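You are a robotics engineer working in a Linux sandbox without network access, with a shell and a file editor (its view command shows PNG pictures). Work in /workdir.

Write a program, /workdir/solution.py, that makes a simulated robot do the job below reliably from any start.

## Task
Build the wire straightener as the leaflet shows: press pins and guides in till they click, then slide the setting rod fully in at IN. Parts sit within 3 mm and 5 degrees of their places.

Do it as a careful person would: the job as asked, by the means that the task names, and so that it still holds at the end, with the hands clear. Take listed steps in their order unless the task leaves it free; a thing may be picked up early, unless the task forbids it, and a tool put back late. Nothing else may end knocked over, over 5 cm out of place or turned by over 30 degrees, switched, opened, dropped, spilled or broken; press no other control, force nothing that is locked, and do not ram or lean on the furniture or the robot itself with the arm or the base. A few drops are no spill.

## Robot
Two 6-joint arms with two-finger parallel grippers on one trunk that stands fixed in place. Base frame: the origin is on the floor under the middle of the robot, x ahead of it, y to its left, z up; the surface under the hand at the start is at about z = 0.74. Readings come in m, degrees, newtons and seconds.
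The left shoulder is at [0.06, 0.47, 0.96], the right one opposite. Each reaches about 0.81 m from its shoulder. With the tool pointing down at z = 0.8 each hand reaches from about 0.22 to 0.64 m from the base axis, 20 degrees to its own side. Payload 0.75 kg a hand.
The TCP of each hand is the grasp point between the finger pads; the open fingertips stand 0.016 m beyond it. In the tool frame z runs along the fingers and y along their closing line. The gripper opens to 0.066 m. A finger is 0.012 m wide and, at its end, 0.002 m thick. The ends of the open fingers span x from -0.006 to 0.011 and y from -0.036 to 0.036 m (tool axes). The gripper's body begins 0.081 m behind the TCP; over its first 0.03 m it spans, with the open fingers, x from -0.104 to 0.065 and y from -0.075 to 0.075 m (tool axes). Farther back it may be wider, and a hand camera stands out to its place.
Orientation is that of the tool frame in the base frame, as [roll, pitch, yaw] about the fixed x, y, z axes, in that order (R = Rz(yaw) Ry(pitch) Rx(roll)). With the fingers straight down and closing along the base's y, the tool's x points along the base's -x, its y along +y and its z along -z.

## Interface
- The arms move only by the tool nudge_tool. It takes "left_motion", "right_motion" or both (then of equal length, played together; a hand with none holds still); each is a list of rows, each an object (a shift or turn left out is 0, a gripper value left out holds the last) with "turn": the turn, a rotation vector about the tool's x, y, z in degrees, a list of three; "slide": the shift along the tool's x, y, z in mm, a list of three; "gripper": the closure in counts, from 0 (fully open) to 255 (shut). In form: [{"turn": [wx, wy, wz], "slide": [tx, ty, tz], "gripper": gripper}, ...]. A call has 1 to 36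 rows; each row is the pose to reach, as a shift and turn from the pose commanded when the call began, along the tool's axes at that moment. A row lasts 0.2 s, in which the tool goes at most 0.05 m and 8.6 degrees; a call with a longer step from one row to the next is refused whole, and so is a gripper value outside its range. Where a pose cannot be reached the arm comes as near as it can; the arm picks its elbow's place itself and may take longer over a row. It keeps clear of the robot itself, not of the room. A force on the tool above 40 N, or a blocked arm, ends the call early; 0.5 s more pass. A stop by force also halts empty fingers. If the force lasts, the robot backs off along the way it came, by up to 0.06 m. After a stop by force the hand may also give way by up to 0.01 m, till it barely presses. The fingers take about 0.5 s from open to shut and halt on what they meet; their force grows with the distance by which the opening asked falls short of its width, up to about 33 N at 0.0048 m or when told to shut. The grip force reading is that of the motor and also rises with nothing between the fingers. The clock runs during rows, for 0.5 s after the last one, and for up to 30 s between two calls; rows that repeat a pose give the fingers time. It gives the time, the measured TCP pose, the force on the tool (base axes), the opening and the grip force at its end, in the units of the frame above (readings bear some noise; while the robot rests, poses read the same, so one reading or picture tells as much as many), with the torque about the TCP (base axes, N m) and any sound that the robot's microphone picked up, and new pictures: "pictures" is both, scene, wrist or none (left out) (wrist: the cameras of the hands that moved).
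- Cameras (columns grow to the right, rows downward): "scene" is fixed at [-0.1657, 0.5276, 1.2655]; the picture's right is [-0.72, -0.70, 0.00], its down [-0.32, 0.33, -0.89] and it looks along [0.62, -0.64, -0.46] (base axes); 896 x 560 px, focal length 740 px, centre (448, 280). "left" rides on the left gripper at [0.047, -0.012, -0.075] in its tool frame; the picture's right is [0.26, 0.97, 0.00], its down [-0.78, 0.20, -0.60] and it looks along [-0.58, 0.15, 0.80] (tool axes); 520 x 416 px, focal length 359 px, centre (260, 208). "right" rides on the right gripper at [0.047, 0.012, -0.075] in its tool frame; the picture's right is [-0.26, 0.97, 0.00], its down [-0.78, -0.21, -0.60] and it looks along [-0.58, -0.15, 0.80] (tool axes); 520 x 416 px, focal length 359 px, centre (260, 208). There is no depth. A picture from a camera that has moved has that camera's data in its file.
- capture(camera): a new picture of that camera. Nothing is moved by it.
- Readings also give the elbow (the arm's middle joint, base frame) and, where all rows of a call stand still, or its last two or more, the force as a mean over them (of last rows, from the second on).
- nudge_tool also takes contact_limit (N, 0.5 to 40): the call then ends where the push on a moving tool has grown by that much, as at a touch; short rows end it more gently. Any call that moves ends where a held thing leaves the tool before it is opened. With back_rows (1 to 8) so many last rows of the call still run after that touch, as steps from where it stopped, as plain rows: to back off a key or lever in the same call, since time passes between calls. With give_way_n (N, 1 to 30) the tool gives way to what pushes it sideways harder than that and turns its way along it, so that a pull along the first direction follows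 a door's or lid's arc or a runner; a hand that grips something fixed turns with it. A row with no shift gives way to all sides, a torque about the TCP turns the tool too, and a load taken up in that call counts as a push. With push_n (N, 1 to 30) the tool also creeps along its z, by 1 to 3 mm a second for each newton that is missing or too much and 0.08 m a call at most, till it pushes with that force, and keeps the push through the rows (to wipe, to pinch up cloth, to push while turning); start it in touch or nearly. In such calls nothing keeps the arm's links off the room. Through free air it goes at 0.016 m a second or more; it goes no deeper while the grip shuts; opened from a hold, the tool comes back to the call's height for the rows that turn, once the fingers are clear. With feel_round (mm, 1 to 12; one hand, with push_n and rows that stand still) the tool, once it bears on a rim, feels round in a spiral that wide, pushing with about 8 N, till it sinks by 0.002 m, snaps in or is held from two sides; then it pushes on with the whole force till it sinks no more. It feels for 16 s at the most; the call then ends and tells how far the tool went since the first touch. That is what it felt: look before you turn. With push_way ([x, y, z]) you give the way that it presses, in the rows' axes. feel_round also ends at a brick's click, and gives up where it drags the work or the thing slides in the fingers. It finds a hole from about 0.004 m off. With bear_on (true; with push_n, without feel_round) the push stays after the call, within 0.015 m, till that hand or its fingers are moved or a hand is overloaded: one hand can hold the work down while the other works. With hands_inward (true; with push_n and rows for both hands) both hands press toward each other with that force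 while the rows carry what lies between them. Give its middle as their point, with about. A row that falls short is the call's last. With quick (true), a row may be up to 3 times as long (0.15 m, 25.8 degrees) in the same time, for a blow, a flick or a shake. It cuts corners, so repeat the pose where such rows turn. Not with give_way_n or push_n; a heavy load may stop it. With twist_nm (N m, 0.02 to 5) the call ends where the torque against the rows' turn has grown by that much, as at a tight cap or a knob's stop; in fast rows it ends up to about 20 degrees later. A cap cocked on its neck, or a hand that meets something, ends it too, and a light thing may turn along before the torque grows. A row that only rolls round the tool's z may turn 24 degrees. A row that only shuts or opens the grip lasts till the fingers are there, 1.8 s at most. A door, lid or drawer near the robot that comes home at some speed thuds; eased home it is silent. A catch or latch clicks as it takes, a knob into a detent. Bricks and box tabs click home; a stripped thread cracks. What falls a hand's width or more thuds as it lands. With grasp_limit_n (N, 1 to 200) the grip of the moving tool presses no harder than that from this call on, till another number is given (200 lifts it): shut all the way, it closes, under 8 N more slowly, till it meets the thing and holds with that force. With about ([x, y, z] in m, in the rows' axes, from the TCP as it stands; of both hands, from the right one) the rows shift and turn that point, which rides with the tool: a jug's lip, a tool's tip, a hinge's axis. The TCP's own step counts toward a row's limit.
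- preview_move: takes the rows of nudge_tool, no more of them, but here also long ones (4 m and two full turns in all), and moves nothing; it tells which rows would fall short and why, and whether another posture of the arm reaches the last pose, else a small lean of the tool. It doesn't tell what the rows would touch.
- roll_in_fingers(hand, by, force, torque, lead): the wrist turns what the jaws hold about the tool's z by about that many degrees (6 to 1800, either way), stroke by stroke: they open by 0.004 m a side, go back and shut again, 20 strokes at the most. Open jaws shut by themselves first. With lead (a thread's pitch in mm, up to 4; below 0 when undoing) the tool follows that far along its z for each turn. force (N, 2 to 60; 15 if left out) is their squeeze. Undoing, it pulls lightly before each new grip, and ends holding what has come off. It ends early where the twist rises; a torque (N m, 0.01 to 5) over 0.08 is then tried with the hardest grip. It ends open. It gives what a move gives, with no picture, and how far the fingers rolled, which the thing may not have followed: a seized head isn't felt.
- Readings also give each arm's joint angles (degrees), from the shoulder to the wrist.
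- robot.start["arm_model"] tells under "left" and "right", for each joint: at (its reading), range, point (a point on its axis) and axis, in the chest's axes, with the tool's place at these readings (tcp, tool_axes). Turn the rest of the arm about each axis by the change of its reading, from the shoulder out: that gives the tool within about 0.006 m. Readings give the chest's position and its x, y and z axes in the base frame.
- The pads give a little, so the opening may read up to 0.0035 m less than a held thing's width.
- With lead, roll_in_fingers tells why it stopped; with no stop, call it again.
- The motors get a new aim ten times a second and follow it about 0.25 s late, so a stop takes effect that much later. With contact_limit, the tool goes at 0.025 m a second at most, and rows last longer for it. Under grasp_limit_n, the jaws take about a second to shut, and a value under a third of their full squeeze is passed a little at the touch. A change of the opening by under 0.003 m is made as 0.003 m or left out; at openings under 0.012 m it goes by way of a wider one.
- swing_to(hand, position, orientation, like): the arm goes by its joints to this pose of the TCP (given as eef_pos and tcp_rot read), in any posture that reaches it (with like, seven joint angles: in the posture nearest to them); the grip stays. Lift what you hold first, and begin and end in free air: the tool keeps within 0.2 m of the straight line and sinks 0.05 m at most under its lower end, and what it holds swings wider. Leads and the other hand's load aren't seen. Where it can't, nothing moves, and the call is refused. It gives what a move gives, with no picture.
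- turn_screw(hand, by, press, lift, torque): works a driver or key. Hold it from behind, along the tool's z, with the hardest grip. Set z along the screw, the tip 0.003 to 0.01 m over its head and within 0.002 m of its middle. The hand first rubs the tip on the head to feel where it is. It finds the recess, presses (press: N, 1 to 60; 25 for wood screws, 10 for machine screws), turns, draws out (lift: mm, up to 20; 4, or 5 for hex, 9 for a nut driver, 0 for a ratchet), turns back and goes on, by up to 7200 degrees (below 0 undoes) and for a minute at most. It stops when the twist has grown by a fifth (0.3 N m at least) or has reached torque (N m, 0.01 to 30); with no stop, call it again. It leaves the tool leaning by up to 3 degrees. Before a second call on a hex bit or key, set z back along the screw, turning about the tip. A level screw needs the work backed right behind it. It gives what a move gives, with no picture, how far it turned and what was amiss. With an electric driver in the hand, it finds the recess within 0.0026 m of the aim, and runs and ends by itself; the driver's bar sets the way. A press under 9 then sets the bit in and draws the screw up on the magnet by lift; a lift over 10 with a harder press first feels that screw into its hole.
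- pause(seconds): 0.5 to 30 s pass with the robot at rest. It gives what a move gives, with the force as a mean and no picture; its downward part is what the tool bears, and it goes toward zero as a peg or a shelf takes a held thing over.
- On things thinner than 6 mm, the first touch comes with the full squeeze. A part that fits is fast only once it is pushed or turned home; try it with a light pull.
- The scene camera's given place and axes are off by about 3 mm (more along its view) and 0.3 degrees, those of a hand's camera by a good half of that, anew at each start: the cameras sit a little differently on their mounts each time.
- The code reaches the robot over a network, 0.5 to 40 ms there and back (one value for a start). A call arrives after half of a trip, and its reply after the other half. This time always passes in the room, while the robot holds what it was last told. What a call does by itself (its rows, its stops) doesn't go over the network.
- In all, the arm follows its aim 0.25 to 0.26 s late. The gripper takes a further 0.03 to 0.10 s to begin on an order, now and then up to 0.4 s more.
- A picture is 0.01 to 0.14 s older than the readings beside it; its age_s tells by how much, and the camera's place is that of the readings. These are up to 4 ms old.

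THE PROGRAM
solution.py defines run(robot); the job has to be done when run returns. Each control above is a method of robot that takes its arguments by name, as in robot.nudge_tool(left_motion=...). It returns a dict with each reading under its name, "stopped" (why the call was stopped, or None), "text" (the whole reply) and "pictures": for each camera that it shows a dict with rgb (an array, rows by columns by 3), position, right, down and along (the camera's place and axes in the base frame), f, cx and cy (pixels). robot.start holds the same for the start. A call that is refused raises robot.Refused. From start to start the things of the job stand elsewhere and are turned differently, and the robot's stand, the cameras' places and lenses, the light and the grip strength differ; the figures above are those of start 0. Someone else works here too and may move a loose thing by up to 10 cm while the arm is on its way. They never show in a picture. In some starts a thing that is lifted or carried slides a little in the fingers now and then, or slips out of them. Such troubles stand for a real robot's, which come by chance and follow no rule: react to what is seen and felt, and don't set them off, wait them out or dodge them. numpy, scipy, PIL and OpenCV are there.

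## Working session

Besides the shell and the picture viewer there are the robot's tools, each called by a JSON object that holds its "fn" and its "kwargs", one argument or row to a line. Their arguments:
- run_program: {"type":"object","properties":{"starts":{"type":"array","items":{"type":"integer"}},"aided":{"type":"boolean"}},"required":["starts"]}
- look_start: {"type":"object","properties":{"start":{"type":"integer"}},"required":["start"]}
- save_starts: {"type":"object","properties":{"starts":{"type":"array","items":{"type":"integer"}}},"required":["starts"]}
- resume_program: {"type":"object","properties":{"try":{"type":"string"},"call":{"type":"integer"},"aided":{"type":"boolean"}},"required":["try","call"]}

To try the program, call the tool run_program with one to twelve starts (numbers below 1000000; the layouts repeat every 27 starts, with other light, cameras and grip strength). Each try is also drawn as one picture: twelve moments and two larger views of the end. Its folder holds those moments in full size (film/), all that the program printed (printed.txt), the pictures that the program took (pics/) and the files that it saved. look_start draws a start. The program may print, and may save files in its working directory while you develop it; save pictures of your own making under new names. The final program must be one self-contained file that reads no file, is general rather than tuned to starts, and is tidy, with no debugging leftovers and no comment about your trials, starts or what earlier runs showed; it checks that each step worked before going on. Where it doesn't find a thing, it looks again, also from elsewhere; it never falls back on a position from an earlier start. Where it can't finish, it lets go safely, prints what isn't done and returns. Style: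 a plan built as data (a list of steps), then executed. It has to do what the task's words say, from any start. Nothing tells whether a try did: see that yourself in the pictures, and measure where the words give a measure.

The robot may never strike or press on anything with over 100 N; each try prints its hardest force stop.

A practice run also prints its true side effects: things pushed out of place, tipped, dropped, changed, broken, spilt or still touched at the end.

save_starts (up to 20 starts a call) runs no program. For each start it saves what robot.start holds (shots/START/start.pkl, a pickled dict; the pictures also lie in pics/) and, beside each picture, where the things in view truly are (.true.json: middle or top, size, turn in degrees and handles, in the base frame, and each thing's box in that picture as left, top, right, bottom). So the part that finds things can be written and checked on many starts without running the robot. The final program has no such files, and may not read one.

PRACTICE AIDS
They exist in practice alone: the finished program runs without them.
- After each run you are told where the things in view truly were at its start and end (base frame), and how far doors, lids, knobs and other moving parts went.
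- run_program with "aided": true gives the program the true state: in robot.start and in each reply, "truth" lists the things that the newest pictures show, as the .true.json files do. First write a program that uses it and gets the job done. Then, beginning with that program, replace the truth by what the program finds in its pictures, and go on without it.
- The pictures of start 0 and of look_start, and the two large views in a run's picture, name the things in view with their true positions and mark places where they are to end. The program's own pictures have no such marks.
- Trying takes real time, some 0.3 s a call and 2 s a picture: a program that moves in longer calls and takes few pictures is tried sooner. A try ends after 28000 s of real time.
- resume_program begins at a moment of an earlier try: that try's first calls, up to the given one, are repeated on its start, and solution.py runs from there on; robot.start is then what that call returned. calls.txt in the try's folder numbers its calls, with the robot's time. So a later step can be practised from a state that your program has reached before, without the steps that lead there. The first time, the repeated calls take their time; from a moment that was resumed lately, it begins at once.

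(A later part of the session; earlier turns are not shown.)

```bash
cd /workdir; cat src/m_work*
```

```text
# ------------------------------------------------------------------ handling parts

STILL, SLID = (1.5, 0.6, 2, 0.6, 0.6, 0.6), (4, 0.8, 4, 1.5, 14, 1.5)   # spreads of a part in the fingers


@dataclass
class Hold:
    """A part in a hand."""
    arm: Arm
    part: Thing         # in the tool's frame
    width: float
    seat: Seat = None   # the seat that it has entered

    @property
    def thing(self):
        return Thing(self.part.model, self.arm.tool() @ self.part.pose)

    @property
    def shape(self):
        return Shape(carry(self.part.pose, self.part.model.shape.points), self.part.solids)

    def tool_for(self, pose):
        return pose @ invert(self.part.pose)

    def foot(self, pose):
        """The point of the tool frame that is the middle of the part's underside at a pose."""
        heights = carry(pose, self.part.model.shape.points)[:, Z]
        return self.shape.points[heights < heights.min() + 0.5].mean(0)


def squared(approach, held):
    """Where a part ends up in the fingers: as nominal along and about the closing line, else where it lay."""
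    offset = untwist(invert(approach) @ invert(held) @ shift(*PAD))
    return shift(offset[0], 0.0, offset[2]) @ turn(Y, offset[4]) @ shift(*-PAD) @ held


class Handler(Explorer):
    """Picks parts up and puts them down."""

    def __init__(self, robot):
        super().__init__(robot)
        self.hold = None
        self.aimed = []   # the arm with the tool pose that it last went for

    @cached_property
    def planner(self):
        return Planner(self.arms, self.scene)

    def obstacles(self, arm):
        return super().obstacles(arm) + (self.hold.thing.solids if self.hold and self.hold.arm is not arm else [])

    def opening_for(self, arm, tool, width, *without):
        """The opening that leaves as much room outside the fingers as between them and the part."""
        obstacles = self.scene.near(place_of(tool), 150.0, *without)
        extras = np.arange(4.0, 17.0, 2.0)
        gaps = [arm.gaps(moved(tool, 3.0 * UP)[None], width + extra, obstacles)[0] for extra in extras]
        return width + extras[np.argmax(np.minimum(extras / 2, gaps) + 0.01 * extras)]

    def standoff(self, arm, tool):
        """A posture a little way back from a tool pose, from where its camera sees the place."""
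        poses = moved(tool @ shift(z=np.array([-40, -32, -25, -10, 0, 0])), np.outer([0, 8, 14, 28, 30, 20], UP))
        q = arm.joints_for(poses)
        room = np.minimum(arm.gaps(poses, arm.opening, self.obstacles(arm)), 6.0)
        return q[np.argmax(np.where(arm.can_take(q), room, NO) - 0.5 * np.arange(len(q)))]

    def refit(self, thing, view):
        """Corrects a loose part's pose from a close picture; strikes it off the map if it is not there."""
        others = self.scene.near(thing.place, 120.0, thing)
        found = fit_part(thing.model, thing.pose, [view], (2, 2, 0.6, 1.5, 1.5, 4), others, draws=400)
        log('  refit', thing.model.name, place_of(found.pose) - thing.place, '%.2f %d' % (found.support, found.count))  #DBG
        show('refit', [view], thing.model, found.pose, others)  #DBG
        if found.support < thing.model.support - 0.05:
            self.scene.forget(thing)
            raise Missing(thing.place, view)
        before, thing.pose = thing.pose, found.pose
        if angle_between(before[:3, Z], found.pose[:3, Z]) > 25:
            raise Setback("the %s lies otherwise than thought" % thing.model.name)

    def grasp(self, move, locate):
        """Shuts the fingers on a part after a close look at it; gives the hold."""
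        arm, thing = move.arm, move.thing
        self.aimed = [(arm, thing.pose @ move.approach)]
        self.park(self.other(arm))
        self.rig.grip(arm, min(OPEN, move.width + 24.0))
        locate(thing, self.view_from(arm, self.standoff(arm, thing.pose @ move.approach)))
        tool = thing.pose @ move.approach
        askew = abs((move.approach @ move.held)[Y, Y]) < 0.99
        opening = self.opening_for(arm, tool, move.width + 4.0 * askew, thing)
        self.rig.grip(arm, opening)
        self.rig.track(arm, tool @ shift(z=np.array([-24.0, -12.0, 0.0])))
        miss = self.rig.settle(arm, tool, PAD, np.array([1.5, 0.25 * (opening - move.width), 1.5]))
        if length(miss) > 4.5:
            raise Setback("the fingers do not get to the %s" % thing.model.name)
        self.rig.grip(arm, 0.0)
        log('  gripped %.1f of %.1f from %.1f' % (arm.opening, move.width, opening), miss)  #DBG
        if not -3.0 < arm.opening - move.width < 1.0:
            raise Setback("the fingers missed the %s" % thing.model.name)
        return Hold(arm, Thing(thing.model, squared(move.approach @ invert(tool) @ arm.tool(), move.held)), move.width)

    def pick(self, move):
        self.hold = self.grasp(move, self.refit)
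        self.scene.forget(move.thing)
        self.lift()

    def lift(self):
        arm = self.hold.arm
        self.gauge([self.look(arm, self.rig.glide(arm, moved(arm.tool(), LIFT * UP), picture=True, rests=1))])

    def gauge(self, views, others=(), spread=STILL):
        """Measures how the part sits in the fingers."""
        hold, tool = self.hold, self.hold.arm.tool()
        if hold.arm.opening < 5.0:
            self.hold = None
            raise Missing(hold.thing.place, views[0])
        model, pose = hold.part.model, hold.thing.pose
        found = still = fit(model, pose, views, spread, others, tool, 800)
        pad = tool @ shift(*PAD)
        for angles, draws in (([0.0], 1500), ([-75.0, -50.0, -25.0, 25.0, 50.0, 75.0], 500)):
            for turned in pad @ turn(Y, angles) @ invert(pad) @ pose:
                slid = fit(model, turned, views, SLID, others, tool, draws)
                if slid.count > 24 and slid.support > still.support + 0.12 and slid.merit > found.merit:
                    found = slid
            if found.support > 0.45 or still.count < 24:
                break
        log('  gauge', untwist(shift(*-PAD) @ invert(tool) @ found.pose @ invert(hold.part.pose) @ shift(*PAD)), '%.2f %.2f %d' % (still.support, found.support, found.count))  #DBG
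        show('gauge', views, hold.part.model, found.pose, others)  #DBG
        if found.support > (0.45 if found is still else 0.55):
            hold.part.pose = invert(tool) @ found.pose

    def face(self, way, lift=LIFT):
        """Of the frames that leave the part in hand the same, chooses the best for going a way."""
        hold = self.hold
        turned = self.planner.delivery(hold.arm, hold.part, hold.width, way, lift)
        if turned is None:
            raise Setback("the %s has slid in the fingers" % hold.part.model.name)
        hold.part.pose = hold.part.pose @ invert(turned)
        self.aimed = [(hold.arm, hold.tool_for(way[0][0]))]

    def carry_over(self, pose, height):
        """Takes the part in hand to some height over a pose, and gives a picture from there."""
        hold = self.hold
        return self.view_from(hold.arm, hold.arm.joints_for(moved(hold.tool_for(pose), height * UP)), hold.shape)

    def put_down(self, stop):
        hold, arm = self.hold, self.hold.arm
        self.face([(stop,)])
        self.gauge([self.carry_over(stop, LIFT)])
        tool, foot = hold.tool_for(stop), hold.foot(stop)
        goal = carry(tool, foot[None])[0]
        self.rig.track(arm, moved(tool, np.outer([14, 3], UP)))
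        self.rig.sink(arm, foot, goal[Z] - 2.0)
        thing = Thing(hold.part.model, moved(stop, (arm.point(foot) - goal) * [1, 1, 0]))
        thing.pose = moved(thing.pose, -self.scene.clearance(thing) * UP)
        self.refit(thing, self.release(thing))

    def release(self, thing):
        """Leaves the part in hand, puts it on the map as the given thing, and gives a picture of it."""
        hold, self.hold = self.hold, None
        opening = self.opening_for(hold.arm, hold.arm.tool(), hold.width)
        if hold.seat:
            self.scene.fitted[hold.seat] = thing
        else:
            self.scene.loose.append(thing)
        return self.let_go(hold.arm, opening)

    def let_go(self, arm, opening, away=None):
        """Opens the fingers, after a step away if one is given, draws them back and up, and gives a picture from there."""
        self.rig.relax(arm)
        if away is not None:
            self.rig.glide(arm, moved(arm.tool(), away), 0.15)
        self.rig.grip(arm, opening)
        tool = arm.tool()
        self.rig.glide(arm, moved(tool @ shift(z=-8.0), 8.0 * UP), 0.15)
        back = self.standoff(arm, moved(tool, 10.0 * UP))
        return self.look(arm, self.rig.follow(arm, back[None], pace=0.3, picture=True, rests=1))

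    def come_clear(self):
        """Empties the hand and takes it out from among the parts."""
        hold, arm = self.hold, self.rig.working
        if hold and hold.seat:
            self.release(hold.thing)
        elif hold:
            with suppress(Setback):
                self.park(self.other(hold.arm))
            if hold.thing.place[Z] < BENCH + 60.0:
                with suppress(Setback):
                    self.lift()
            if self.hold:
                self.put_down(self.planner.any_stop(hold.arm, hold.part, hold.width))
        elif arm.point(PAD)[Z] < BENCH + 55.0:
            with suppress(Setback):
                self.let_go(arm, min(OPEN, arm.opening + 7.0))


# ------------------------------------------------------------------ fitting parts into the bed

BED_STILL, BED_PUSHED = (1.5, 1.5, 1.0, 0.3, 0.3, 0.5), (6, 6, 1.0, 0.3, 0.3, 3)
IN_SEAT, BY_SEAT = (0.4, 0.4, 1.5, 1.5, 1.5, 1), (3, 3, 4, 6, 6, 6)
GENTLY, FIRMLY = (2, 5, 8), (4, 8, 12, 16, 20, 23, 26)   # newtons
TIP = np.array([[0.0, 0.0, -ROD_TIP]])


class Fitter(Handler):
    """Sets parts into the bed and checks them."""

    def __init__(self, robot):
        super().__init__(robot)
        self.presses = Counter()   # how often each part has been pressed
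        self.clicked = set()       # the parts that were heard to go home

    def screens(self, *without):
        """What may hide things in the bed from a camera."""
        return self.scene.near(self.scene.bed.place, 200.0, *without) + (self.hold.thing.solids if self.hold else [])

    def sight_bed(self, view, pushed=False):
        """The bed's pose as a camera sees it."""
        scene, whole, others = self.scene, self.scene.assembly(), self.screens(*self.scene.firm())
        found = fit(whole, scene.bed.pose, [view], BED_STILL, others, draws=400)
        if pushed and found.support < 0.6:
            farther = fit(whole, scene.bed.pose, [view], BED_PUSHED, others, draws=1500)
            found = farther if farther.support > found.support + 0.05 else found
        log('  bed', untwist(invert(scene.bed.pose) @ found.pose), '%.2f %d' % (found.support, found.count))  #DBG
        show('bed', [view], whole, found.pose, others)  #DBG
        if found.support < 0.42:
            raise Setback("the bed is not where it was")
        return found.pose

    def follow_bed(self, view):
        """Like `sight_bed`, and brings the map up to date."""
        bed = self.sight_bed(view, pushed=True)
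        self.scene.move_bed(bed)
        return bed

    def anchor(self, view):
        """Follows the bed in a picture, and gives that with its camera moved to agree with the map."""
        bed = self.follow_bed(view)
        return view.shifted(self.scene.bed.pose @ invert(bed))

    def anchored(self, views):
        """Those pictures that show the bed, with their cameras moved to agree with the map."""
        shifted = []
        for view in views:
            with suppress(Setback):
                shifted.append(view.shifted(self.scene.bed.pose @ invert(self.sight_bed(view))))
        return shifted

    def measure(self, seat, views):
        """Looks in anchored pictures for a seat's part, along its way in."""
        thing, home = self.scene.fitted[seat], self.scene.bed.pose @ seat.pose
        heights = (invert(home) @ thing.pose)[Z, 3] + np.arange(-9.0, 9.1, 3.0)
        found = max((fit_part(seat.model, home @ shift(z=height), views, IN_SEAT, self.screens(thing), home, 60)
                     for height in np.unique(heights.clip(0.0, seat.depth))), key=lambda found: found.merit)
        log('  CHECK', seat.model.name, np.array(seat.stance(invert(self.scene.bed.pose) @ found.pose)), '%.2f %d' % (found.support, found.count), len(views))  #DBG
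        show('check', views, seat.model, found.pose, self.screens(thing))  #DBG
        return found

    def judge(self, seat, pose):
        """Notes from its measured pose whether a part is at home, stands proud in its seat, or lies loose."""
        scene, thing = self.scene, self.scene.fitted[seat]
        height, miss, tilt = seat.stance(invert(scene.bed.pose) @ pose)
        if height > seat.depth + 1.0 or miss > 3.0 or tilt > 14.0:
            scene.forget(thing)
            scene.loose.append(Thing(thing.model, pose))
        else:
            at_home = height < seat.leeway and tilt < min(9.0, 300.0 / seat.depth) and (self.presses[thing] or not seat.clicks)
            scene.put(seat, None if at_home else max(height, 0.0))

    def check(self, seat, view):
        """Judges a part that was just left in its seat, from the hand's picture and one from the side."""
        found = self.measure(seat, [self.anchor(view)] + self.anchored([self.side_view(view.arm)]))
        if found.support < 0.5 or seat.stance(invert(self.scene.bed.pose) @ found.pose)[1] > 2.5:
            raise Missing(place_of(found.pose), view)
        self.judge(seat, found.pose)

    def heard_home(self, seat, clicks):
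        """Notes that a part is at home if there has been a click since there were so many; tells whether."""
        if self.rig.clicks > clicks:
            self.scene.put(seat, None)
            self.clicked.add(self.scene.fitted[seat])
        return self.rig.clicks > clicks

    def mouth(self, seat, view, bed):
        """The pose at which a part first meets its seat, going by the part beneath if a picture shows that."""
        pose = bed @ seat.pose @ shift(z=seat.depth)
        if seat.under:
            nominal, others = bed @ seat.under.pose, self.screens(self.scene.fitted[seat.under])
            lean = 4.0 if seat.under.model is BUSH else 1.0
            found = fit(seat.under.model, nominal, [view], (0.7, 0.7, 0.3, lean, lean, 0), others, draws=200)
            log('    under', untwist(invert(nominal) @ found.pose), '%.2f %d' % (found.support, found.count))  #DBG
            show('under', [view], seat.under.model, found.pose, others)  #DBG
            if found.support > 0.6 and found.count > 20:
                return found.pose @ invert(nominal) @ pose
        return pose

    def cross_check(self, view, side):
        """Settles with a picture from the side how the part in hand is turned; gives the fit in that picture."""
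        hold, tool = self.hold, self.hold.arm.tool()
        model, pose = hold.part.model, hold.thing.pose
        others = self.scene.near(hold.thing.place, 200.0)
        offset = place_of(fit(model, pose, [side], (1.5, 1.5, 1.5, 0.8, 2, 0.8), others, tool, 600).pose - pose)
        pivot, angles = tool @ shift(*hold.part.place), np.arange(-15.0, 15.1, 3.0)
        fits = [(fit(model, turned, [view], (1.5, 0.6, 2, 0.6, 0.1, 0.6), (), tool, 60),
                 fit(model, moved(turned, offset), [side], (1, 1, 1, 0.8, 0.1, 0.8), others, tool, 60))
                for turned in pivot @ turn(Y, angles) @ invert(pivot) @ pose]
        supports = np.convolve([own.support + seen.support for own, seen in fits], [0.25, 0.5, 0.25], "same")
        own, seen = fits[np.argmax(supports - 0.004 * abs(angles) - 0.02 * (angles != 0))]
        log('  cross', angles[np.argmax(supports - 0.004 * abs(angles) - 0.02 * (angles != 0))], (100 * supports).astype(int), place_of(seen.pose - own.pose), '%.2f %d %.2f %d' % (own.support, own.count, seen.support, seen.count))  #DBG
        show('side', [side], model, seen.pose, others)  #DBG
        if own.support > 0.45:
            hold.part.pose = invert(tool) @ own.pose
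        return seen

    def sight_entry(self, seat):
        """The tool pose that brings the part in hand to its seat's mouth, from two lines of sight."""
        hold, arm = self.hold, self.hold.arm
        view, side = self.look(arm), self.side_view(arm)
        self.gauge([view])
        part, bed = self.cross_check(view, side), self.follow_bed(view)
        sightings = [(view, hold.thing.pose, bed)]
        if part.support > 0.5 and part.count > 15:
            with suppress(Setback):
                sightings.append((side, part.pose, self.sight_bed(side)))
        sole = shift(z=seat.model.shape.points[:, Z].min())
        ways = [place_of((self.mouth(seat, view, bed) - part) @ sole) for view, part, bed in sightings]
        way = triangulated(np.array(ways), np.array([view.eye - hold.thing.place for view, *_ in sightings]))
        log('  ENTRY', *ways, way)  #DBG
        pose = bed @ seat.pose @ shift(z=seat.depth)
        return hold.tool_for(moved(pose, place_of((hold.thing.pose - pose) @ sole) + way))

    def land(self, seat):
        """Lowers the part in hand onto its seat's mouth; gives the tool pose there, or None if it is off."""
        arm, tool = self.hold.arm, self.sight_entry(seat)
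        foot = self.hold.foot(seat.pose)
        self.rig.aim(arm, tool, foot, 0.6)
        self.rig.sink(arm, foot, carry(tool, foot[None])[0, Z] - 2.6)
        way = carry(tool, foot[None])[0] - arm.point(foot)
        log('  LANDED', seat.model.name, -way, 'tilt %.0f' % angle_between(tool[:3, Z], -UP))  #DBG
        if way[Z] < 2.2:
            tool, foot = self.sight_entry(seat), self.hold.foot(seat.pose)
            way = carry(tool, foot[None])[0] - arm.point(foot)
        return tool if way[Z] > 2.2 or length(way[:2]) < 1.5 else None

    def set_in(self, seat):
        """Lowers the part in hand into its seat, watched by the other hand, and lets go."""
        hold, arm, mouth = self.hold, self.hold.arm, seat.pose @ shift(z=seat.depth)
        self.face(self.planner.way_into(seat), seat.lift)
        view = self.carry_over(self.scene.bed.pose @ mouth, 18.0)
        self.gauge([view])
        bed, clicks = self.follow_bed(view), self.rig.clicks
        tool, last = hold.tool_for(bed @ mouth), hold.tool_for(bed @ seat.pose @ shift(z=seat.way[0]))
        sight = unit(place_of(tool @ arm.lens() - bed @ mouth))
        self.post(self.other(arm), carry(bed @ mouth @ shift(z=5.0), seat.model.core[::3]),
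                  [*arm.joints_for(np.array([moved(tool, 5.0 * UP), last])), self.standoff(arm, moved(last, 10.0 * UP))],
                  lambda rays: length(np.cross(rays, sight)) * (1.0 - 0.3 * (rays[:, Z] > 0.9)))
        for _ in range(5):
            self.rig.hover(arm, tool, hold.foot(mouth))
            self.rig.aim(arm, tool, hold.foot(mouth), 2.0)
            entry = self.land(seat)
            if entry is not None:
                sunk = self.rig.bear_down(arm, entry, hold.foot(mouth), seat.depth - seat.way[0], GENTLY)
                log('  SUNK %.1f of %.1f' % (sunk, seat.depth - seat.way[0]))  #DBG
                if sunk > min(0.6 * seat.depth, 3.4):
                    hold.seat = seat
                    view = self.release(Thing(seat.model, self.scene.bed.pose @ mouth @ shift(z=-min(sunk, seat.depth))))
                    if not self.heard_home(seat, clicks):
                        self.check(seat, view)
                    return
                tool = entry
        self.rig.hover(arm, tool, hold.foot(mouth))
        raise Setback("the %s does not go in" % seat.model.name)

    def reach_for(self, seat):
        """Brings shut fingertips near a part in its seat; gives the arm, its pose at the touch and the point that touches."""
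        arm, tool, tip = self.planner.presser(seat)
        self.aimed, grip = [(arm, tool)], invert(self.scene.bed.pose) @ tool
        self.presses[self.scene.fitted[seat]] += 1
        self.park(self.other(arm))
        self.rig.grip(arm, 36.0)
        bed = self.follow_bed(self.view_from(arm, self.standoff(arm, tool)))
        self.rig.grip(arm, 0.0)
        self.rig.glide(arm, moved(bed @ grip, 16.0 * (bed @ seat.pose)[:3, Z]), 0.2)
        return arm, bed @ grip, tip

    def press(self, seat):
        """Presses an upright part with the shut fingertips; tells whether it clicked."""
        height, clicks = self.scene.left(seat), self.rig.clicks
        arm, tool, tip = self.reach_for(seat)
        self.rig.hover(arm, tool, tip)
        self.rig.aim(arm, tool, tip, 1.0)
        self.rig.sink(arm, tip, carry(tool, tip[None])[0, Z] - height - 2.0)
        sunk = self.rig.bear_down(arm, tool, tip, height + 8.0, FIRMLY if seat.clicks else GENTLY)
        log('  PRESSED %.1f of %.1f' % (sunk, height), self.rig.clicks - clicks)  #DBG
        self.rig.relax(arm)
        self.rig.glide(arm, moved(arm.tool(), 25.0 * UP), 0.2)
        return self.heard_home(seat, clicks)

    def push_home(self, seat):
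        """Pushes the rod the last of its way with the shut fingertips, so that its tip is free to find the far guide."""
        left, out = self.scene.left(seat), (self.scene.bed.pose @ seat.pose)[:3, Z]
        arm, tool, tip = self.reach_for(seat)
        trim = self.rig.track(arm, moved(tool, np.outer([10, 6, 3], out)))
        for goal in np.linspace(0.0, left + 1.5 + self.presses[self.scene.fitted[seat]], int(left / 5) + 3)[1:]:
            trim = self.rig.track(arm, [moved(tool, -goal * out)], trim)
            gone = (carry(tool, tip[None])[0] - arm.point(tip)) @ out
            log('  PUSH %.1f %.1f of %.1f' % (goal, gone, left), self.rig.reply[arm.hand + '_ft_force'] @ out)  #DBG
            if gone < goal - 6.0:
                break
        self.scene.put(seat, max(left - gone, 0.0))
        self.check(seat, self.let_go(arm, 36.0, 10.0 * out))

    def sight_rod(self, *earlier):
        """Measures the rod in hand from the side, and in earlier pictures given in the tool's frame."""
        hold, tool = self.hold, self.hold.arm.tool()
        views = [self.anchor(self.side_view(hold.arm))] + [view.shifted(tool) for view in earlier]
        self.gauge(views, self.scene.near(self.scene.bed.place, 200.0), (1.5, 1.5, 1.5, 1.2, 1.2, 1.2))
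        log('  ROD', np.array(WIRE_PATH.stance(invert(self.scene.bed.pose) @ self.hold.thing.pose)), 'tip', carry(invert(self.scene.bed.pose) @ self.hold.thing.pose, TIP)[0] - [-85, 0, 7.5], 'handle', place_of(invert(self.scene.bed.pose) @ self.hold.thing.pose) - [-100, 0, 7.5], 'bed', self.scene.bed.place[:2], heading(self.scene.bed.pose[:3, X]), self.rig.reply[self.hold.arm.hand + '_ft_force'])  #DBG
        return WIRE_PATH.stance(invert(self.scene.bed.pose) @ hold.thing.pose)

    def rod_tools(self, left):
        """Tool poses that hold the rod on the wire's path at distances from home."""
        return self.hold.tool_for(self.scene.bed.pose @ WIRE_PATH.pose @ shift(z=np.array(left, float)))

    def watch_rod(self, direction):
        """Posts the other hand to look at the rod's way in from about a direction, or from its opposite."""
        arm, path = self.hold.arm, self.scene.bed.pose @ WIRE_PATH.pose
        postures = [arm.joints, *arm.joints_for(self.rod_tools(np.linspace(0, WIRE_PATH.way[-1], 4)))]
        self.post(self.other(arm), carry(path, np.outer([0, 20, 45, 70], UP)), postures,
                  lambda rays: 3.0 * abs(rays @ unit(direction)))

    def thread(self, seat):
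        """Puts the tip of the rod in hand into the first guide, then slides the rod in."""
        hold, arm = self.hold, self.hold.arm
        self.face(self.planner.way_into(seat), seat.lift)
        self.gauge([self.carry_over(self.scene.bed.pose @ seat.pose @ shift(z=seat.way[-1]), 15.0)])
        for _ in range(4):
            self.watch_rod(self.scene.bed.pose[:3, Y])
            view = self.anchor(self.side_view(arm))
            self.watch_rod(np.cross(self.scene.bed.pose[:3, X], view.eye - self.scene.bed.place))
            first, trim = view.shifted(invert(arm.tool())), 0.0
            for ahead in (26, 14, 6):
                self.sight_rod(first)
                trim = self.rig.track(arm, self.rod_tools([seat.depth + ahead]), trim)
            self.sight_rod(first)
            self.rig.settle(arm, self.rod_tools(seat.depth + 6), carry(hold.part.pose, TIP)[0], 1.2)
            trim = self.rig.track(arm, self.rod_tools(seat.depth + np.array([1, -4, -10])), trim)
            left, miss, _ = self.sight_rod(first)
            if left < seat.depth - 6.0 and miss < 2.5:
                hold.seat = seat
                return self.slide((0.0, 10.0, 20.0), trim)
            self.rig.track(arm, self.rod_tools(seat.depth + np.array([10, 30])))
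        raise Setback("the rod does not go in")

    def rod_left(self):
        """How far the rod in hand is from home, with the bed sighted anew."""
        view = self.anchor(self.side_view(self.hold.arm))  #DBG
        show('slide', [view], ROD, self.hold.thing.pose, self.scene.near(self.scene.bed.place, 200.0))  #DBG
        log('  ROD', np.array(WIRE_PATH.stance(invert(self.scene.bed.pose) @ self.hold.thing.pose)), 'tip', carry(invert(self.scene.bed.pose) @ self.hold.thing.pose, TIP)[0] - [-85, 0, 7.5], 'handle', place_of(invert(self.scene.bed.pose) @ self.hold.thing.pose) - [-100, 0, 7.5], 'bed', self.scene.bed.place[:2], heading(self.scene.bed.pose[:3, X]), self.rig.reply[self.hold.arm.hand + '_ft_force'])  #DBG
        self.follow_bed(self.side_view(self.hold.arm))  #FINAL
        return WIRE_PATH.stance(invert(self.scene.bed.pose) @ self.hold.thing.pose)[0]

    def slide(self, run_ups, trim=0.0):
        """Slides the rod in hand between the rollers, with a new run where it sticks, and lets go short of the far guide."""
        hold, left, last = self.hold, self.rod_left(), WIRE_PATH.way[0]
        for run_up in run_ups:
            if run_up:
                left = min(max(left, last) + run_up, WIRE_PATH.depth - 10.0)
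                trim = self.rig.track(hold.arm, self.rod_tools([left]))
            before = np.inf
            while last + 6.0 < left < before - 1.0:
                trim = self.rig.track(hold.arm, self.rod_tools(np.linspace(left, max(left - 32.0, last), 3)[1:]), trim)
                left, before = self.rod_left(), left
            if left < last + 6.0:
                break
        self.check(hold.seat, self.release(hold.thing))
        self.park(self.other(hold.arm))

    def slide_anew(self, seat):
        """Takes the rod again where it sticks in the bed, draws it back a little and slides it in."""
        thing = self.scene.fitted[seat]
        move = self.planner.regrip(thing, [(thing.pose, thing), (self.planner.way_into(seat)[0][0], thing)])
        if move.worth == NO:
            self.presses[thing] = 0
            raise Setback("the rod cannot be taken again")
        self.hold = self.grasp(move, self.refit)
        self.hold.seat, self.hold.part.pose = seat, invert(move.arm.tool()) @ thing.pose
        self.scene.forget(thing)
        self.watch_rod(self.scene.bed.pose[:3, Y])
        self.slide((15.0, 25.0))
```

```bash
cd /workdir; cat src/f_motion* src/g_survey* src/k_eyes*
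```

```text
# ------------------------------------------------------------------ motion

REST = np.array([0.0, 1.0, 0.35, 0.0, 0.1, 0.0])       # a joint rests this far past its command
DRAG = np.array([0.13, 0.8, 0.35, 0.22, 0.22, 0.25])   # and trails by this much when it moves
STIFFNESS = np.array([1.5, 4.7, 5.0, 0.175, 2.0, 0.18])    # N m per degree
MOST_TRIM = np.maximum(1.5 / STIFFNESS, 0.5)
SHOULDER = np.eye(6)[1]
ROW_SHIFT, ROW_TURN, CALL_ROWS = 48.0, 8.3, 36


def strides(poses):
    """The share of the longest allowed row that each step between poses takes."""
    steps = untwist(invert(poses[:-1]) @ poses[1:])
    return np.maximum(length(steps[:, :3]) / ROW_SHIFT, length(steps[:, 3:]) / ROW_TURN)


def resampled(path, places):
    """Postures at fractional places along a list of postures."""
    return np.stack([np.interp(places, np.arange(len(path)), column) for column in np.transpose(path)], -1)


def densely(path, count=12):
    return resampled(path, np.linspace(0, len(path) - 1, count * (len(path) - 1) + 1))


class Rig:
    """The robot's controls, driven by joint angles with their sag and friction allowed for."""

    def __init__(self, robot):
        self.robot = robot
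        self.arms = [Arm(hand, robot.start) for hand in ("left", "right")]
        self.working = self.arms[0]   # the arm that moved last
        self.clicks = 0               # of parts going home, less those of parts coming out again
        self.note(robot.start)

    def hear(self, reply):
        sounds = " ".join(text for text in reply.get("text", "").splitlines() if text.startswith("heard"))
        self.clicks += sounds.count("snap") - sounds.count("pop")
        return reply

    def note(self, reply):
        self.reply = self.hear(reply)
        for arm in self.arms:
            arm.joints = arm.nominal_joints(read_pose(reply, arm.hand))
            arm.opening = 1000.0 * reply[arm.hand + "_gripper_width"]
        return reply

    def call(self, control, **arguments):
        try:
            return self.note(control(**arguments))
        except self.robot.Refused as refusal:
            raise Setback(str(refusal)) from refusal

    def swing(self, arm, q):
        """Goes through free air to a posture, which also makes the command known again."""
        pose = arm.nominal(q - REST)
        angles = Rotation.from_matrix(pose[:3, :3]).as_euler("xyz", degrees=True)
        self.call(self.robot.swing_to, hand=arm.hand, position=(place_of(pose) / 1000.0).tolist(),
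                  orientation=angles.tolist(), like=np.insert(q - REST, 2, 0.0).tolist())
        arm.command, arm.reckoned = q - REST, 0

    def resync(self, arm):
        """Sets the command anew where it may have drifted from what was reckoned."""
        if arm.reckoned > 8:
            with suppress(Setback):
                self.swing(arm, arm.joints)

    def play(self, arm, commands, opening=None, picture=False):
        """Sends joint commands, one to a row."""
        self.working = arm
        for first in range(0, len(commands), CALL_ROWS):
            chunk = commands[first:first + CALL_ROWS]
            steps = untwist(invert(arm.nominal(arm.command)) @ arm.nominal(chunk))
            rows = [{"slide": step[:3].tolist(), "turn": step[3:].tolist()} for step in steps]
            if opening is not None:
                for row in rows:
                    row["gripper"] = int(round(255 * np.clip(1 - opening / OPEN, 0, 1)))
            pictures = "wrist" if picture and first + CALL_ROWS >= len(commands) else "none"
            reply = self.call(self.robot.nudge_tool, pictures=pictures, **{arm.hand + "_motion": rows})
            if reply["stopped"] or "out of reach" in reply["text"]:
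                arm.command, arm.reckoned = arm.joints.copy(), np.inf
                raise Setback(reply["stopped"] or "the %s arm fell short" % arm.hand)
            arm.command, arm.reckoned = chunk[-1].copy(), arm.reckoned + 1
        return reply

    def steer(self, arm, commands, pace=1.0, rests=0, **options):
        """Plays a way of joint commands, starting and ending gently."""
        if np.isnan(commands).any():
            raise Setback("out of reach")
        way = densely(np.vstack([arm.command, commands]), 8)
        along = np.concatenate([[0], np.cumsum(strides(arm.nominal(way)) + 1e-6)])
        count = int(np.ceil(along[-1] / (0.95 * pace) + 0.8))
        speeds = np.minimum(1.0, 0.6 * np.minimum(np.arange(count) + 1, count - np.arange(count)))
        places = np.interp(np.cumsum(speeds) / speeds.sum() * along[-1], along, np.arange(len(way)))
        return self.play(arm, resampled(way, np.append(places, [len(way)] * rests)), **options)

    def follow(self, arm, path, trim=0.0, **options):
        """Moves along a list of postures."""
        way = densely(np.vstack([arm.joints, path]), 4)
        direction = np.clip(np.diff(way, axis=0) * 4 / 0.3, -1, 1)
        return self.steer(arm, way[1:] - REST + DRAG * direction + trim, **options)

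    def glide(self, arm, pose, pace=0.3, **options):
        """Moves the tool along a straight line."""
        start = arm.tool()
        path = arm.joints_for(start @ twist(np.linspace(0.25, 1, 4)[:, None] * untwist(invert(start) @ pose)))
        return self.follow(arm, path, pace=pace, **options)

    def track(self, arm, poses, trim=0.0):
        """Glides from pose to pose, making up on each leg for what the last one missed; gives that trim."""
        for pose in poses:
            self.glide(arm, pose, 0.15, trim=trim)
            trim = np.clip(trim + 0.6 * (arm.joints_for(pose) - arm.joints), -MOST_TRIM, MOST_TRIM)
            log('    track', (invert(pose) @ arm.tool() @ shift(3, 0, 10))[:3, 3] - [3, 0, 10], trim, self.reply[arm.hand + '_ft_force'])  #DBG
        return trim

    def creep(self, arm, change):
        """Turns joints by small angles, first taking up the play that their friction leaves."""
        lag, edge = arm.joints - arm.command - REST, -DRAG * np.sign(change)
        step = np.where(lag * edge > 0, change, change + lag - 0.7 * edge)
        self.steer(arm, arm.command + np.where(change == 0, 0.0, step))

    def settle(self, arm, pose, point, tolerance, rounds=4):
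        """Corrects till a point of the tool is within a tolerance of its goal; gives the miss in tool axes."""
        for left in range(rounds, -1, -1):
            miss = carry(invert(pose), arm.point(point)[None])[0] - point
            log('    settle', miss)  #DBG
            if not left or (abs(miss) < tolerance).all() or length(miss) > 9.0:
                return miss
            change = arm.joints_for(pose) - arm.joints
            self.creep(arm, change * (abs(change) * np.maximum(length(arm.speeds(point).T), 0.5) > 0.4))

    def hover(self, arm, pose, point):
        """Goes to the posture for a pose, with the shoulder holding a point of the tool a little above it."""
        q = arm.joints_for(pose)
        q[1] += 10.0 / arm.speeds(point)[Z, 1]
        self.follow(arm, q[None], pace=0.15)

    def aim(self, arm, pose, point, tolerance):
        """Brings a hovering point of the tool onto the arc along which the shoulder lowers it to its goal."""
        for _ in range(12):
            speeds = arm.speeds(point)
            arc = speeds[:, 1] / speeds[Z, 1]
            miss = carry(pose, point[None])[0] - arm.point(point)
            level, aside = (speeds - np.outer(arc, speeds[Z]))[:2], (miss - arc * miss[Z])[:2]
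            change = (arm.joints_for(pose) - arm.joints) * (1 - SHOULDER)
            log('    aim', aside, '%.1f %.1f' % (miss[Z], abs(change).max()))  #DBG
            if miss[Z] > -1.8:
                change = SHOULDER * (5.0 + miss[Z]) / speeds[Z, 1]
            elif length(aside) > 2.5 or abs(change).max() > 1.8:
                change[1] = max(0.0, 4.0 + miss[Z] - speeds[Z] @ change) / speeds[Z, 1]
            elif length(aside) > tolerance:
                effort, change = np.array([3, 0, 3, 1, 1]), np.zeros(6)
                pair = min(([3, 4], [0, 4], [2, 3], [0, 2]),
                           key=lambda pair: length(np.linalg.lstsq(level[:, pair], aside)[0] * effort[pair]))
                change[pair] = np.linalg.lstsq(level[:, pair], aside)[0]
            else:
                return
            self.creep(arm, change * (abs(change) * np.maximum(length(speeds.T), 1.0) > 0.25))

    def sink(self, arm, point, height):
        """Lowers a point of the tool by the shoulder alone, till it is down to a height or bears lightly."""
        command = arm.joints - REST
        command[1] = max(command[1], arm.command[1])
        for _ in range(18):
            self.play(arm, command + np.outer([0.11, 0.22], SHOULDER))
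            command = arm.command
            left, lag = arm.point(point)[Z] - height, command[1] + REST[1] - DRAG[1] - arm.joints[1]
            log('    sink %.1f lag %.2f' % (left, lag))  #DBG
            if left < 0.0 or lag > (0.2 if left < 5.0 else 0.5):
                break

    def push(self, arm, pose, point, force):
        """Presses down with a point of the tool, which is held up at about the given pose."""
        q, lower = arm.joints_for(moved(pose, np.outer([0, -8], UP)))
        torques = -force * arm.speeds(point)[Z] * np.degrees(0.001)
        self.steer(arm, q - REST + torques / STIFFNESS + 0.8 * DRAG * np.clip((lower - q) / 0.4, -1, 1), pace=0.2)

    def bear_down(self, arm, pose, point, depth, forces):
        """Takes a point of the tool straight down from a pose, harder as it stalls; gives how far it sank.

        Ends at the depth, at a click, or where the point slides off to one side.
        """
        start, clicks, forces = carry(pose, point[None])[0], self.clicks, list(forces)
        gone = arm.point(point) - start
        while forces and 0.5 - gone[Z] < depth and length(gone[:2]) < 6.0 and self.clicks == clicks:
            self.push(arm, moved(pose, max(gone[Z] - 3.0, -depth) * UP), point, forces[0])
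            before, gone = gone, arm.point(point) - start
            log('    bear', forces[0], gone, self.reply[arm.hand + '_ft_force'])  #DBG
            if before[Z] - gone[Z] < 0.8:
                forces.pop(0)
        return -gone[Z]

    def relax(self, arm):
        """Takes the strain out of the joints, so that the hand stays put when it lets go."""
        self.steer(arm, arm.joints - REST + 0.3 * DRAG * SHOULDER)

    def grip(self, arm, opening):
        """Opens or shuts the fingers and waits for them."""
        if abs(arm.opening - opening) > 1.5:
            self.play(arm, arm.command[None], opening)

    def capture(self, camera):
        return self.hear(self.robot.capture(camera=camera))

    def hand_view(self, arm, reply=None):
        """The picture of a hand's camera, from a reply or taken anew."""
        reply = reply or self.capture(arm.hand)
        return self.framed(View(reply["pictures"][arm.hand], arm.camera(), arm))

    def scene_view(self, pose, reply=None):
        reply = reply or self.capture("scene")
        return self.framed(View(reply["pictures"]["scene"], pose))

    def framed(self, view):
        for arm in self.arms:
            solids = arm.solids()
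            view.blockers += solids[:4] if arm is view.arm else solids
        return view


# ------------------------------------------------------------------ ways and viewpoints

PARKED = np.array([8.0, -8.0, 108.0, 0.0, 80.0, 0.0])


def parked(arm):
    return abs(arm.joints - PARKED).max() < 5.0


def raised(arm, q, lift, aside=0.0):
    """The posture with the tool higher and a little nearer to the shoulder."""
    pose = arm.tool(q)
    inward = unit((arm.shoulder - place_of(pose)) * [1, 1, 0])
    higher = arm.joints_for(moved(pose, lift * (UP + 0.3 * inward + aside * np.cross(UP, inward))))
    higher[4] = min(higher[4], max(q[4], 95.0))   # bent further, the hand may meet the forearm
    return higher


def level_ways(arm, goal):
    """Lists of postures that take the tool to the goal along a straight line, the lowest first."""
    shares = np.linspace(0, 1, 7)
    poses = arm.tool(resampled([arm.joints, goal], shares))
    line = resampled(place_of(poses[[0, -1]]), shares)
    for lift in (0.0, 12.0, 25.0, 40.0, 60.0):
        line[:, Z] = place_of(poses[[0, -1]])[:, Z].max() + lift
        yield [*arm.joints_for(moved(poses, line - place_of(poses))), goal], 9.0


def ways(arm, goal):
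    """Lists of postures that end at the goal, the straightest first, each with the room it should have."""
    ends = arm.joints, goal
    yield [goal], 14.0
    for lift in (25, 60, 100, 150):
        first, last = (raised(arm, q, lift) for q in ends)
        yield [first, last, goal], 14.0
        yield [first, raised(arm, sum(ends) / 2, 1.5 * lift + 30), last, goal], 14.0
    for lift, aside, other_side in product((60, 25, 120), (0.0, -0.4, 0.4), (0.0, -0.4, 0.4)):
        first, last = raised(arm, arm.joints, lift, aside), raised(arm, goal, lift, other_side)
        high = [np.append(raised(arm, q, 150.0)[:3], [q[3], min(q[4], 70.0), q[5]]) for q in ends]
        yield [first, *high, last, goal], 8.0
        yield [first, PARKED, last, goal], 8.0


def route(arm, goal, obstacles, load=None):
    """Postures that lead to the goal through free air, or None; a load is kept low."""
    def gaps(postures):
        poses = arm.tool(postures)
        gap = arm.gaps(poses, arm.opening, obstacles)
        return gap if load is None else np.minimum(gap, load.gaps(poses, obstacles))

    ends = gaps(np.array([arm.joints, goal]))
    for path, room in chain(level_ways(arm, goal) if load else (), ways(arm, goal)):
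        way = densely(np.vstack([arm.joints, path]))
        fine = arm.can_take(way, -5.0)
        if (arm.leeway(np.array(path))[:-1] > -4).all() and fine[fine.argmax():].all():
            travelled = np.concatenate([[0], np.cumsum(strides(arm.tool(way)))]) * ROW_SHIFT
            near_ends = ends[:, None] - 14.0 / room + room / 100 * np.array([travelled, travelled[-1] - travelled])
            if (gaps(way) >= np.minimum(room, near_ends.min(0))).all():
    return None


def viewpoints(arm, target, distance, obstacles, elevations=(45, 60, 75)):
    """Postures from which the hand's camera looks at a point."""
    azimuth, elevation, roll = combinations(np.arange(0, 360, 20), elevations, np.arange(0, 360, 20))
    cameras = shift(*target) @ turn(Z, azimuth) @ turn(Y, 90 + elevation) @ turn(Z, roll) @ shift(z=-distance)
    tools = cameras @ invert(arm.lens())
    q = arm.joints_for(tools)
    fine = arm.can_take(q, 4.0)
    fine[fine] = arm.gaps(tools[fine], OPEN, obstacles) > 12.0
    return q[fine]


# ------------------------------------------------------------------ looking about

SURVEY = ((-110, 250), (10, 270), (130, 240), (140, 110), (130, -10),
          (20, 60), (10, 170), (-110, 120), (-110, -10), (30, -80))   # ahead of and aside from the middle


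class Explorer:
    """Moves the arms through free air, and makes and mends the map."""

    def __init__(self, robot):
        self.rig = Rig(robot)
        self.arms = self.rig.arms
        self.scene = self.calibration = None
        self.tints = {}
        self.unmapped = []   # room to keep out of while there is no map
        self.camera = given_camera(robot.start["pictures"]["scene"])
        self.first_views = ([self.rig.scene_view(self.camera, robot.start)]
                            + [self.look(arm, robot.start) for arm in self.arms])

    def other(self, arm):
        return self.arms[arm is self.arms[0]]

    def obstacles(self, arm):
        return (self.scene.solids() if self.scene else self.unmapped) + self.other(arm).solids()

    def travel(self, arm, goal, load=None, **options):
        """Goes to a posture by a free way."""
        if np.isnan(goal).any():
            raise Setback("out of reach")
        self.rig.resync(arm)
        path = route(arm, goal, self.obstacles(arm), load)
        if path is None:
            raise Setback("no free way for the %s arm" % arm.hand)
        return self.rig.follow(arm, path, pace=0.55 if load else 1.0, **options)

    def travel_to_best(self, arm, postures, worth, obstacles, **options):
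        """Goes to the best of some postures that has a free way; gives the reply, or None if none has."""
        for goal in postures[np.argsort(-worth)[:10]]:
            if route(arm, goal, obstacles) is not None:
                return self.travel(arm, goal, **options)
        return None

    def park(self, arm):
        if not parked(arm):
            self.travel(arm, PARKED)

    def park_both(self):
        for arm in sorted(self.arms, key=lambda arm: route(arm, PARKED, self.obstacles(arm)) is None):
            self.park(arm)

    def look(self, arm, reply=None):
        view = self.rig.hand_view(arm, reply)
        view.tint = self.tints.get(arm, view.tint)
        return view

    def view_from(self, arm, goal, load=None):
        return self.look(arm, self.travel(arm, goal, load, picture=True, rests=1))

    def pictures_of(self, place, count):
        """Slanting pictures of a place on the bench from several sides, by the nearer hand."""
        arm = min(self.arms, key=lambda arm: length(arm.shoulder - place))
        self.park(self.other(arm))
        self.rig.grip(arm, OPEN)
        target, obstacles, views = place * [1, 1, 0] + (BED_TOP + 10.0) * UP, self.obstacles(arm), []
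        q = viewpoints(arm, target, 230.0, obstacles, (45, 60))
        for _ in range(count):
            apart = [angle_between(place_of(arm.camera(q)) - target, view.eye - target) for view in views]
            worth = np.min(apart + [np.full(len(q), 60.0)], 0) - abs(q - arm.joints).max(1) / 6.0
            reply = self.travel_to_best(arm, q, worth, obstacles, picture=True, rests=1)
            views += [self.look(arm, reply)] if reply else []
        return views

    def post(self, arm, points, postures, liking):
        """Brings a hand's camera to watch points at which the other hand works in the given postures.

        `liking` rates the directions from which to look, from 0 to 1.
        """
        worker, middle = self.other(arm), points.mean(0)
        busy = [solid for q in postures for solid in worker.solids(q)]
        obstacles = self.obstacles(arm) + busy
        self.rig.grip(arm, OPEN)
        q = np.vstack([viewpoints(arm, middle, distance, obstacles, (25, 40, 55, 75))
                       for distance in (180.0, 230.0, 290.0)])
        room = np.min([solid.distance(arm.forearm(q)).min(-1) - 30.0 for solid in busy], 0)
        room = np.minimum(room, arm.gaps(arm.tool(q), OPEN, busy, 45.0))
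        q, room = q[room > 25.0], room[room > 25.0]
        eyes = place_of(arm.camera(q))
        screens = worker.solids(postures[0]) + self.scene.near(middle, 200.0)
        shown = np.mean([~np.any([solid.hides(point, eyes) for solid in screens], 0) for point in points], 0)
        across = liking(unit(eyes - middle))
        worth = across * np.sqrt(shown) - length(eyes - middle) / 600 + room / 200 - abs(q - arm.joints).max(1) / 1000
        if len(q): k = worth.argmax(); log('  post across %.2f shown %.2f at %.0f room %.0f of %d' % (across[k], shown[k], length(eyes[k] - middle), room[k], len(q)))  #DBG
        self.travel_to_best(arm, q, worth, obstacles)

    def side_view(self, worker):
        """A picture by the hand that is posted to watch the other, else by the scene camera."""
        witness = self.other(worker)
        return self.rig.scene_view(self.calibration.scene_pose()) if parked(witness) else self.look(witness)

    def tour(self, middle):
        """Pictures of the whole bench from both hands, in postures unlike each other."""
        views = []
        for arm in self.arms:
            self.park(self.other(arm))
            self.rig.grip(arm, OPEN)
            for ahead, aside in SURVEY:
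                obstacles = self.obstacles(arm)
                q = viewpoints(arm, middle + [ahead, -arm.sign * aside, 10.0], 260.0, obstacles)
                unlike = [length(q[:, 3:] - view.joints[3:]) for view in views if view.arm is arm]
                worth = (np.min(unlike + [np.full(len(q), 70.0)], 0) / 60.0
                         - 2.0 * arm.camera(q)[:, Z, Z] - abs(q - arm.joints).max(1) / 120.0)
                reply = self.travel_to_best(arm, q, worth, obstacles, picture=True, rests=1)
                views += [self.look(arm, reply)] if reply else []
            self.park(arm)
        return views

    def survey(self):
        """Calibrates on the trays and maps the bench."""
        views = list(self.first_views)
        for aside in (0.0, -25.0, 15.0):
            for arm in self.arms:
                self.rig.swing(arm, PARKED + [aside, 0, 0, 0, 0, 0])
            views.append(self.rig.scene_view(self.camera))
            trays = find_trays([view for view in views if view.arm is None])
            if trays is not None:
                break
        else:
            raise Setback("the kit trays are not to be seen")
        x, y, _ = middle = np.append(trays[:, :2].mean(0), BENCH)
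        self.unmapped = [box((0, 1200), (-1200, 1200), (600, BENCH + 80)),
                         box((x + 190, 1200), (-1200, 1200), (BENCH, 1050)),
                         box((x - 110, 1200), (-1200, y - 330), (BENCH, BENCH + 150))]
        views += self.tour(middle)
        self.calibration = Calibration(self.arms, self.camera, trays)
        used = [view for view in views if self.calibration.add(view)]
        if self.calibration.polish(views) > 0.4 or min(
                sum(view.arm is arm for view in used) for arm in self.arms) < 4:
            raise Setback("the cameras could not be calibrated")
        self.scene = self.map_bench(views)

    def map_bench(self, views):
        scene = Scene(self.calibration.tray_poses())
        bare = scene.middle + lattice(np.arange(-160, 170, 12), np.arange(-110, 111, 12), [0])
        for camera in {view.arm for view in views}:
            hues = np.vstack([sample(view.hues, view.project(bare[view.shows(bare)]) / 2)
                              for view in views if view.arm is camera])
            tint = np.median(hues, 0)
            for _ in range(3):
                tint = np.median(hues[(abs(hues - tint) < [0.15, 0.04]).all(-1)], 0)
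            self.tints[camera] = tint
        for view in views:
            view.forget()
            view.tint = self.tints[view.arm]
        scene.station = scene.find_furniture(STATION, views, (-190, 305, 0), 55, np.arange(-3, 3.1, 1))
        scene.leaflet = scene.find_furniture(LEAFLET, views, (200, 0, 0), 110, np.arange(-9, 9.1, 1.5))
        scene.bed = scene.find_block(BED, views, BED_TOP)
        scene.stand = scene.find_block(STAND, views, BENCH)
        if None in (scene.station, scene.leaflet, scene.bed, scene.stand):
            raise Setback("the bench, the leaflet, the bed or the rod's stand is not to be seen")
        scene.find_rod(views)
        Search(scene, views, scene.middle, 400.0).run()
        return scene
```

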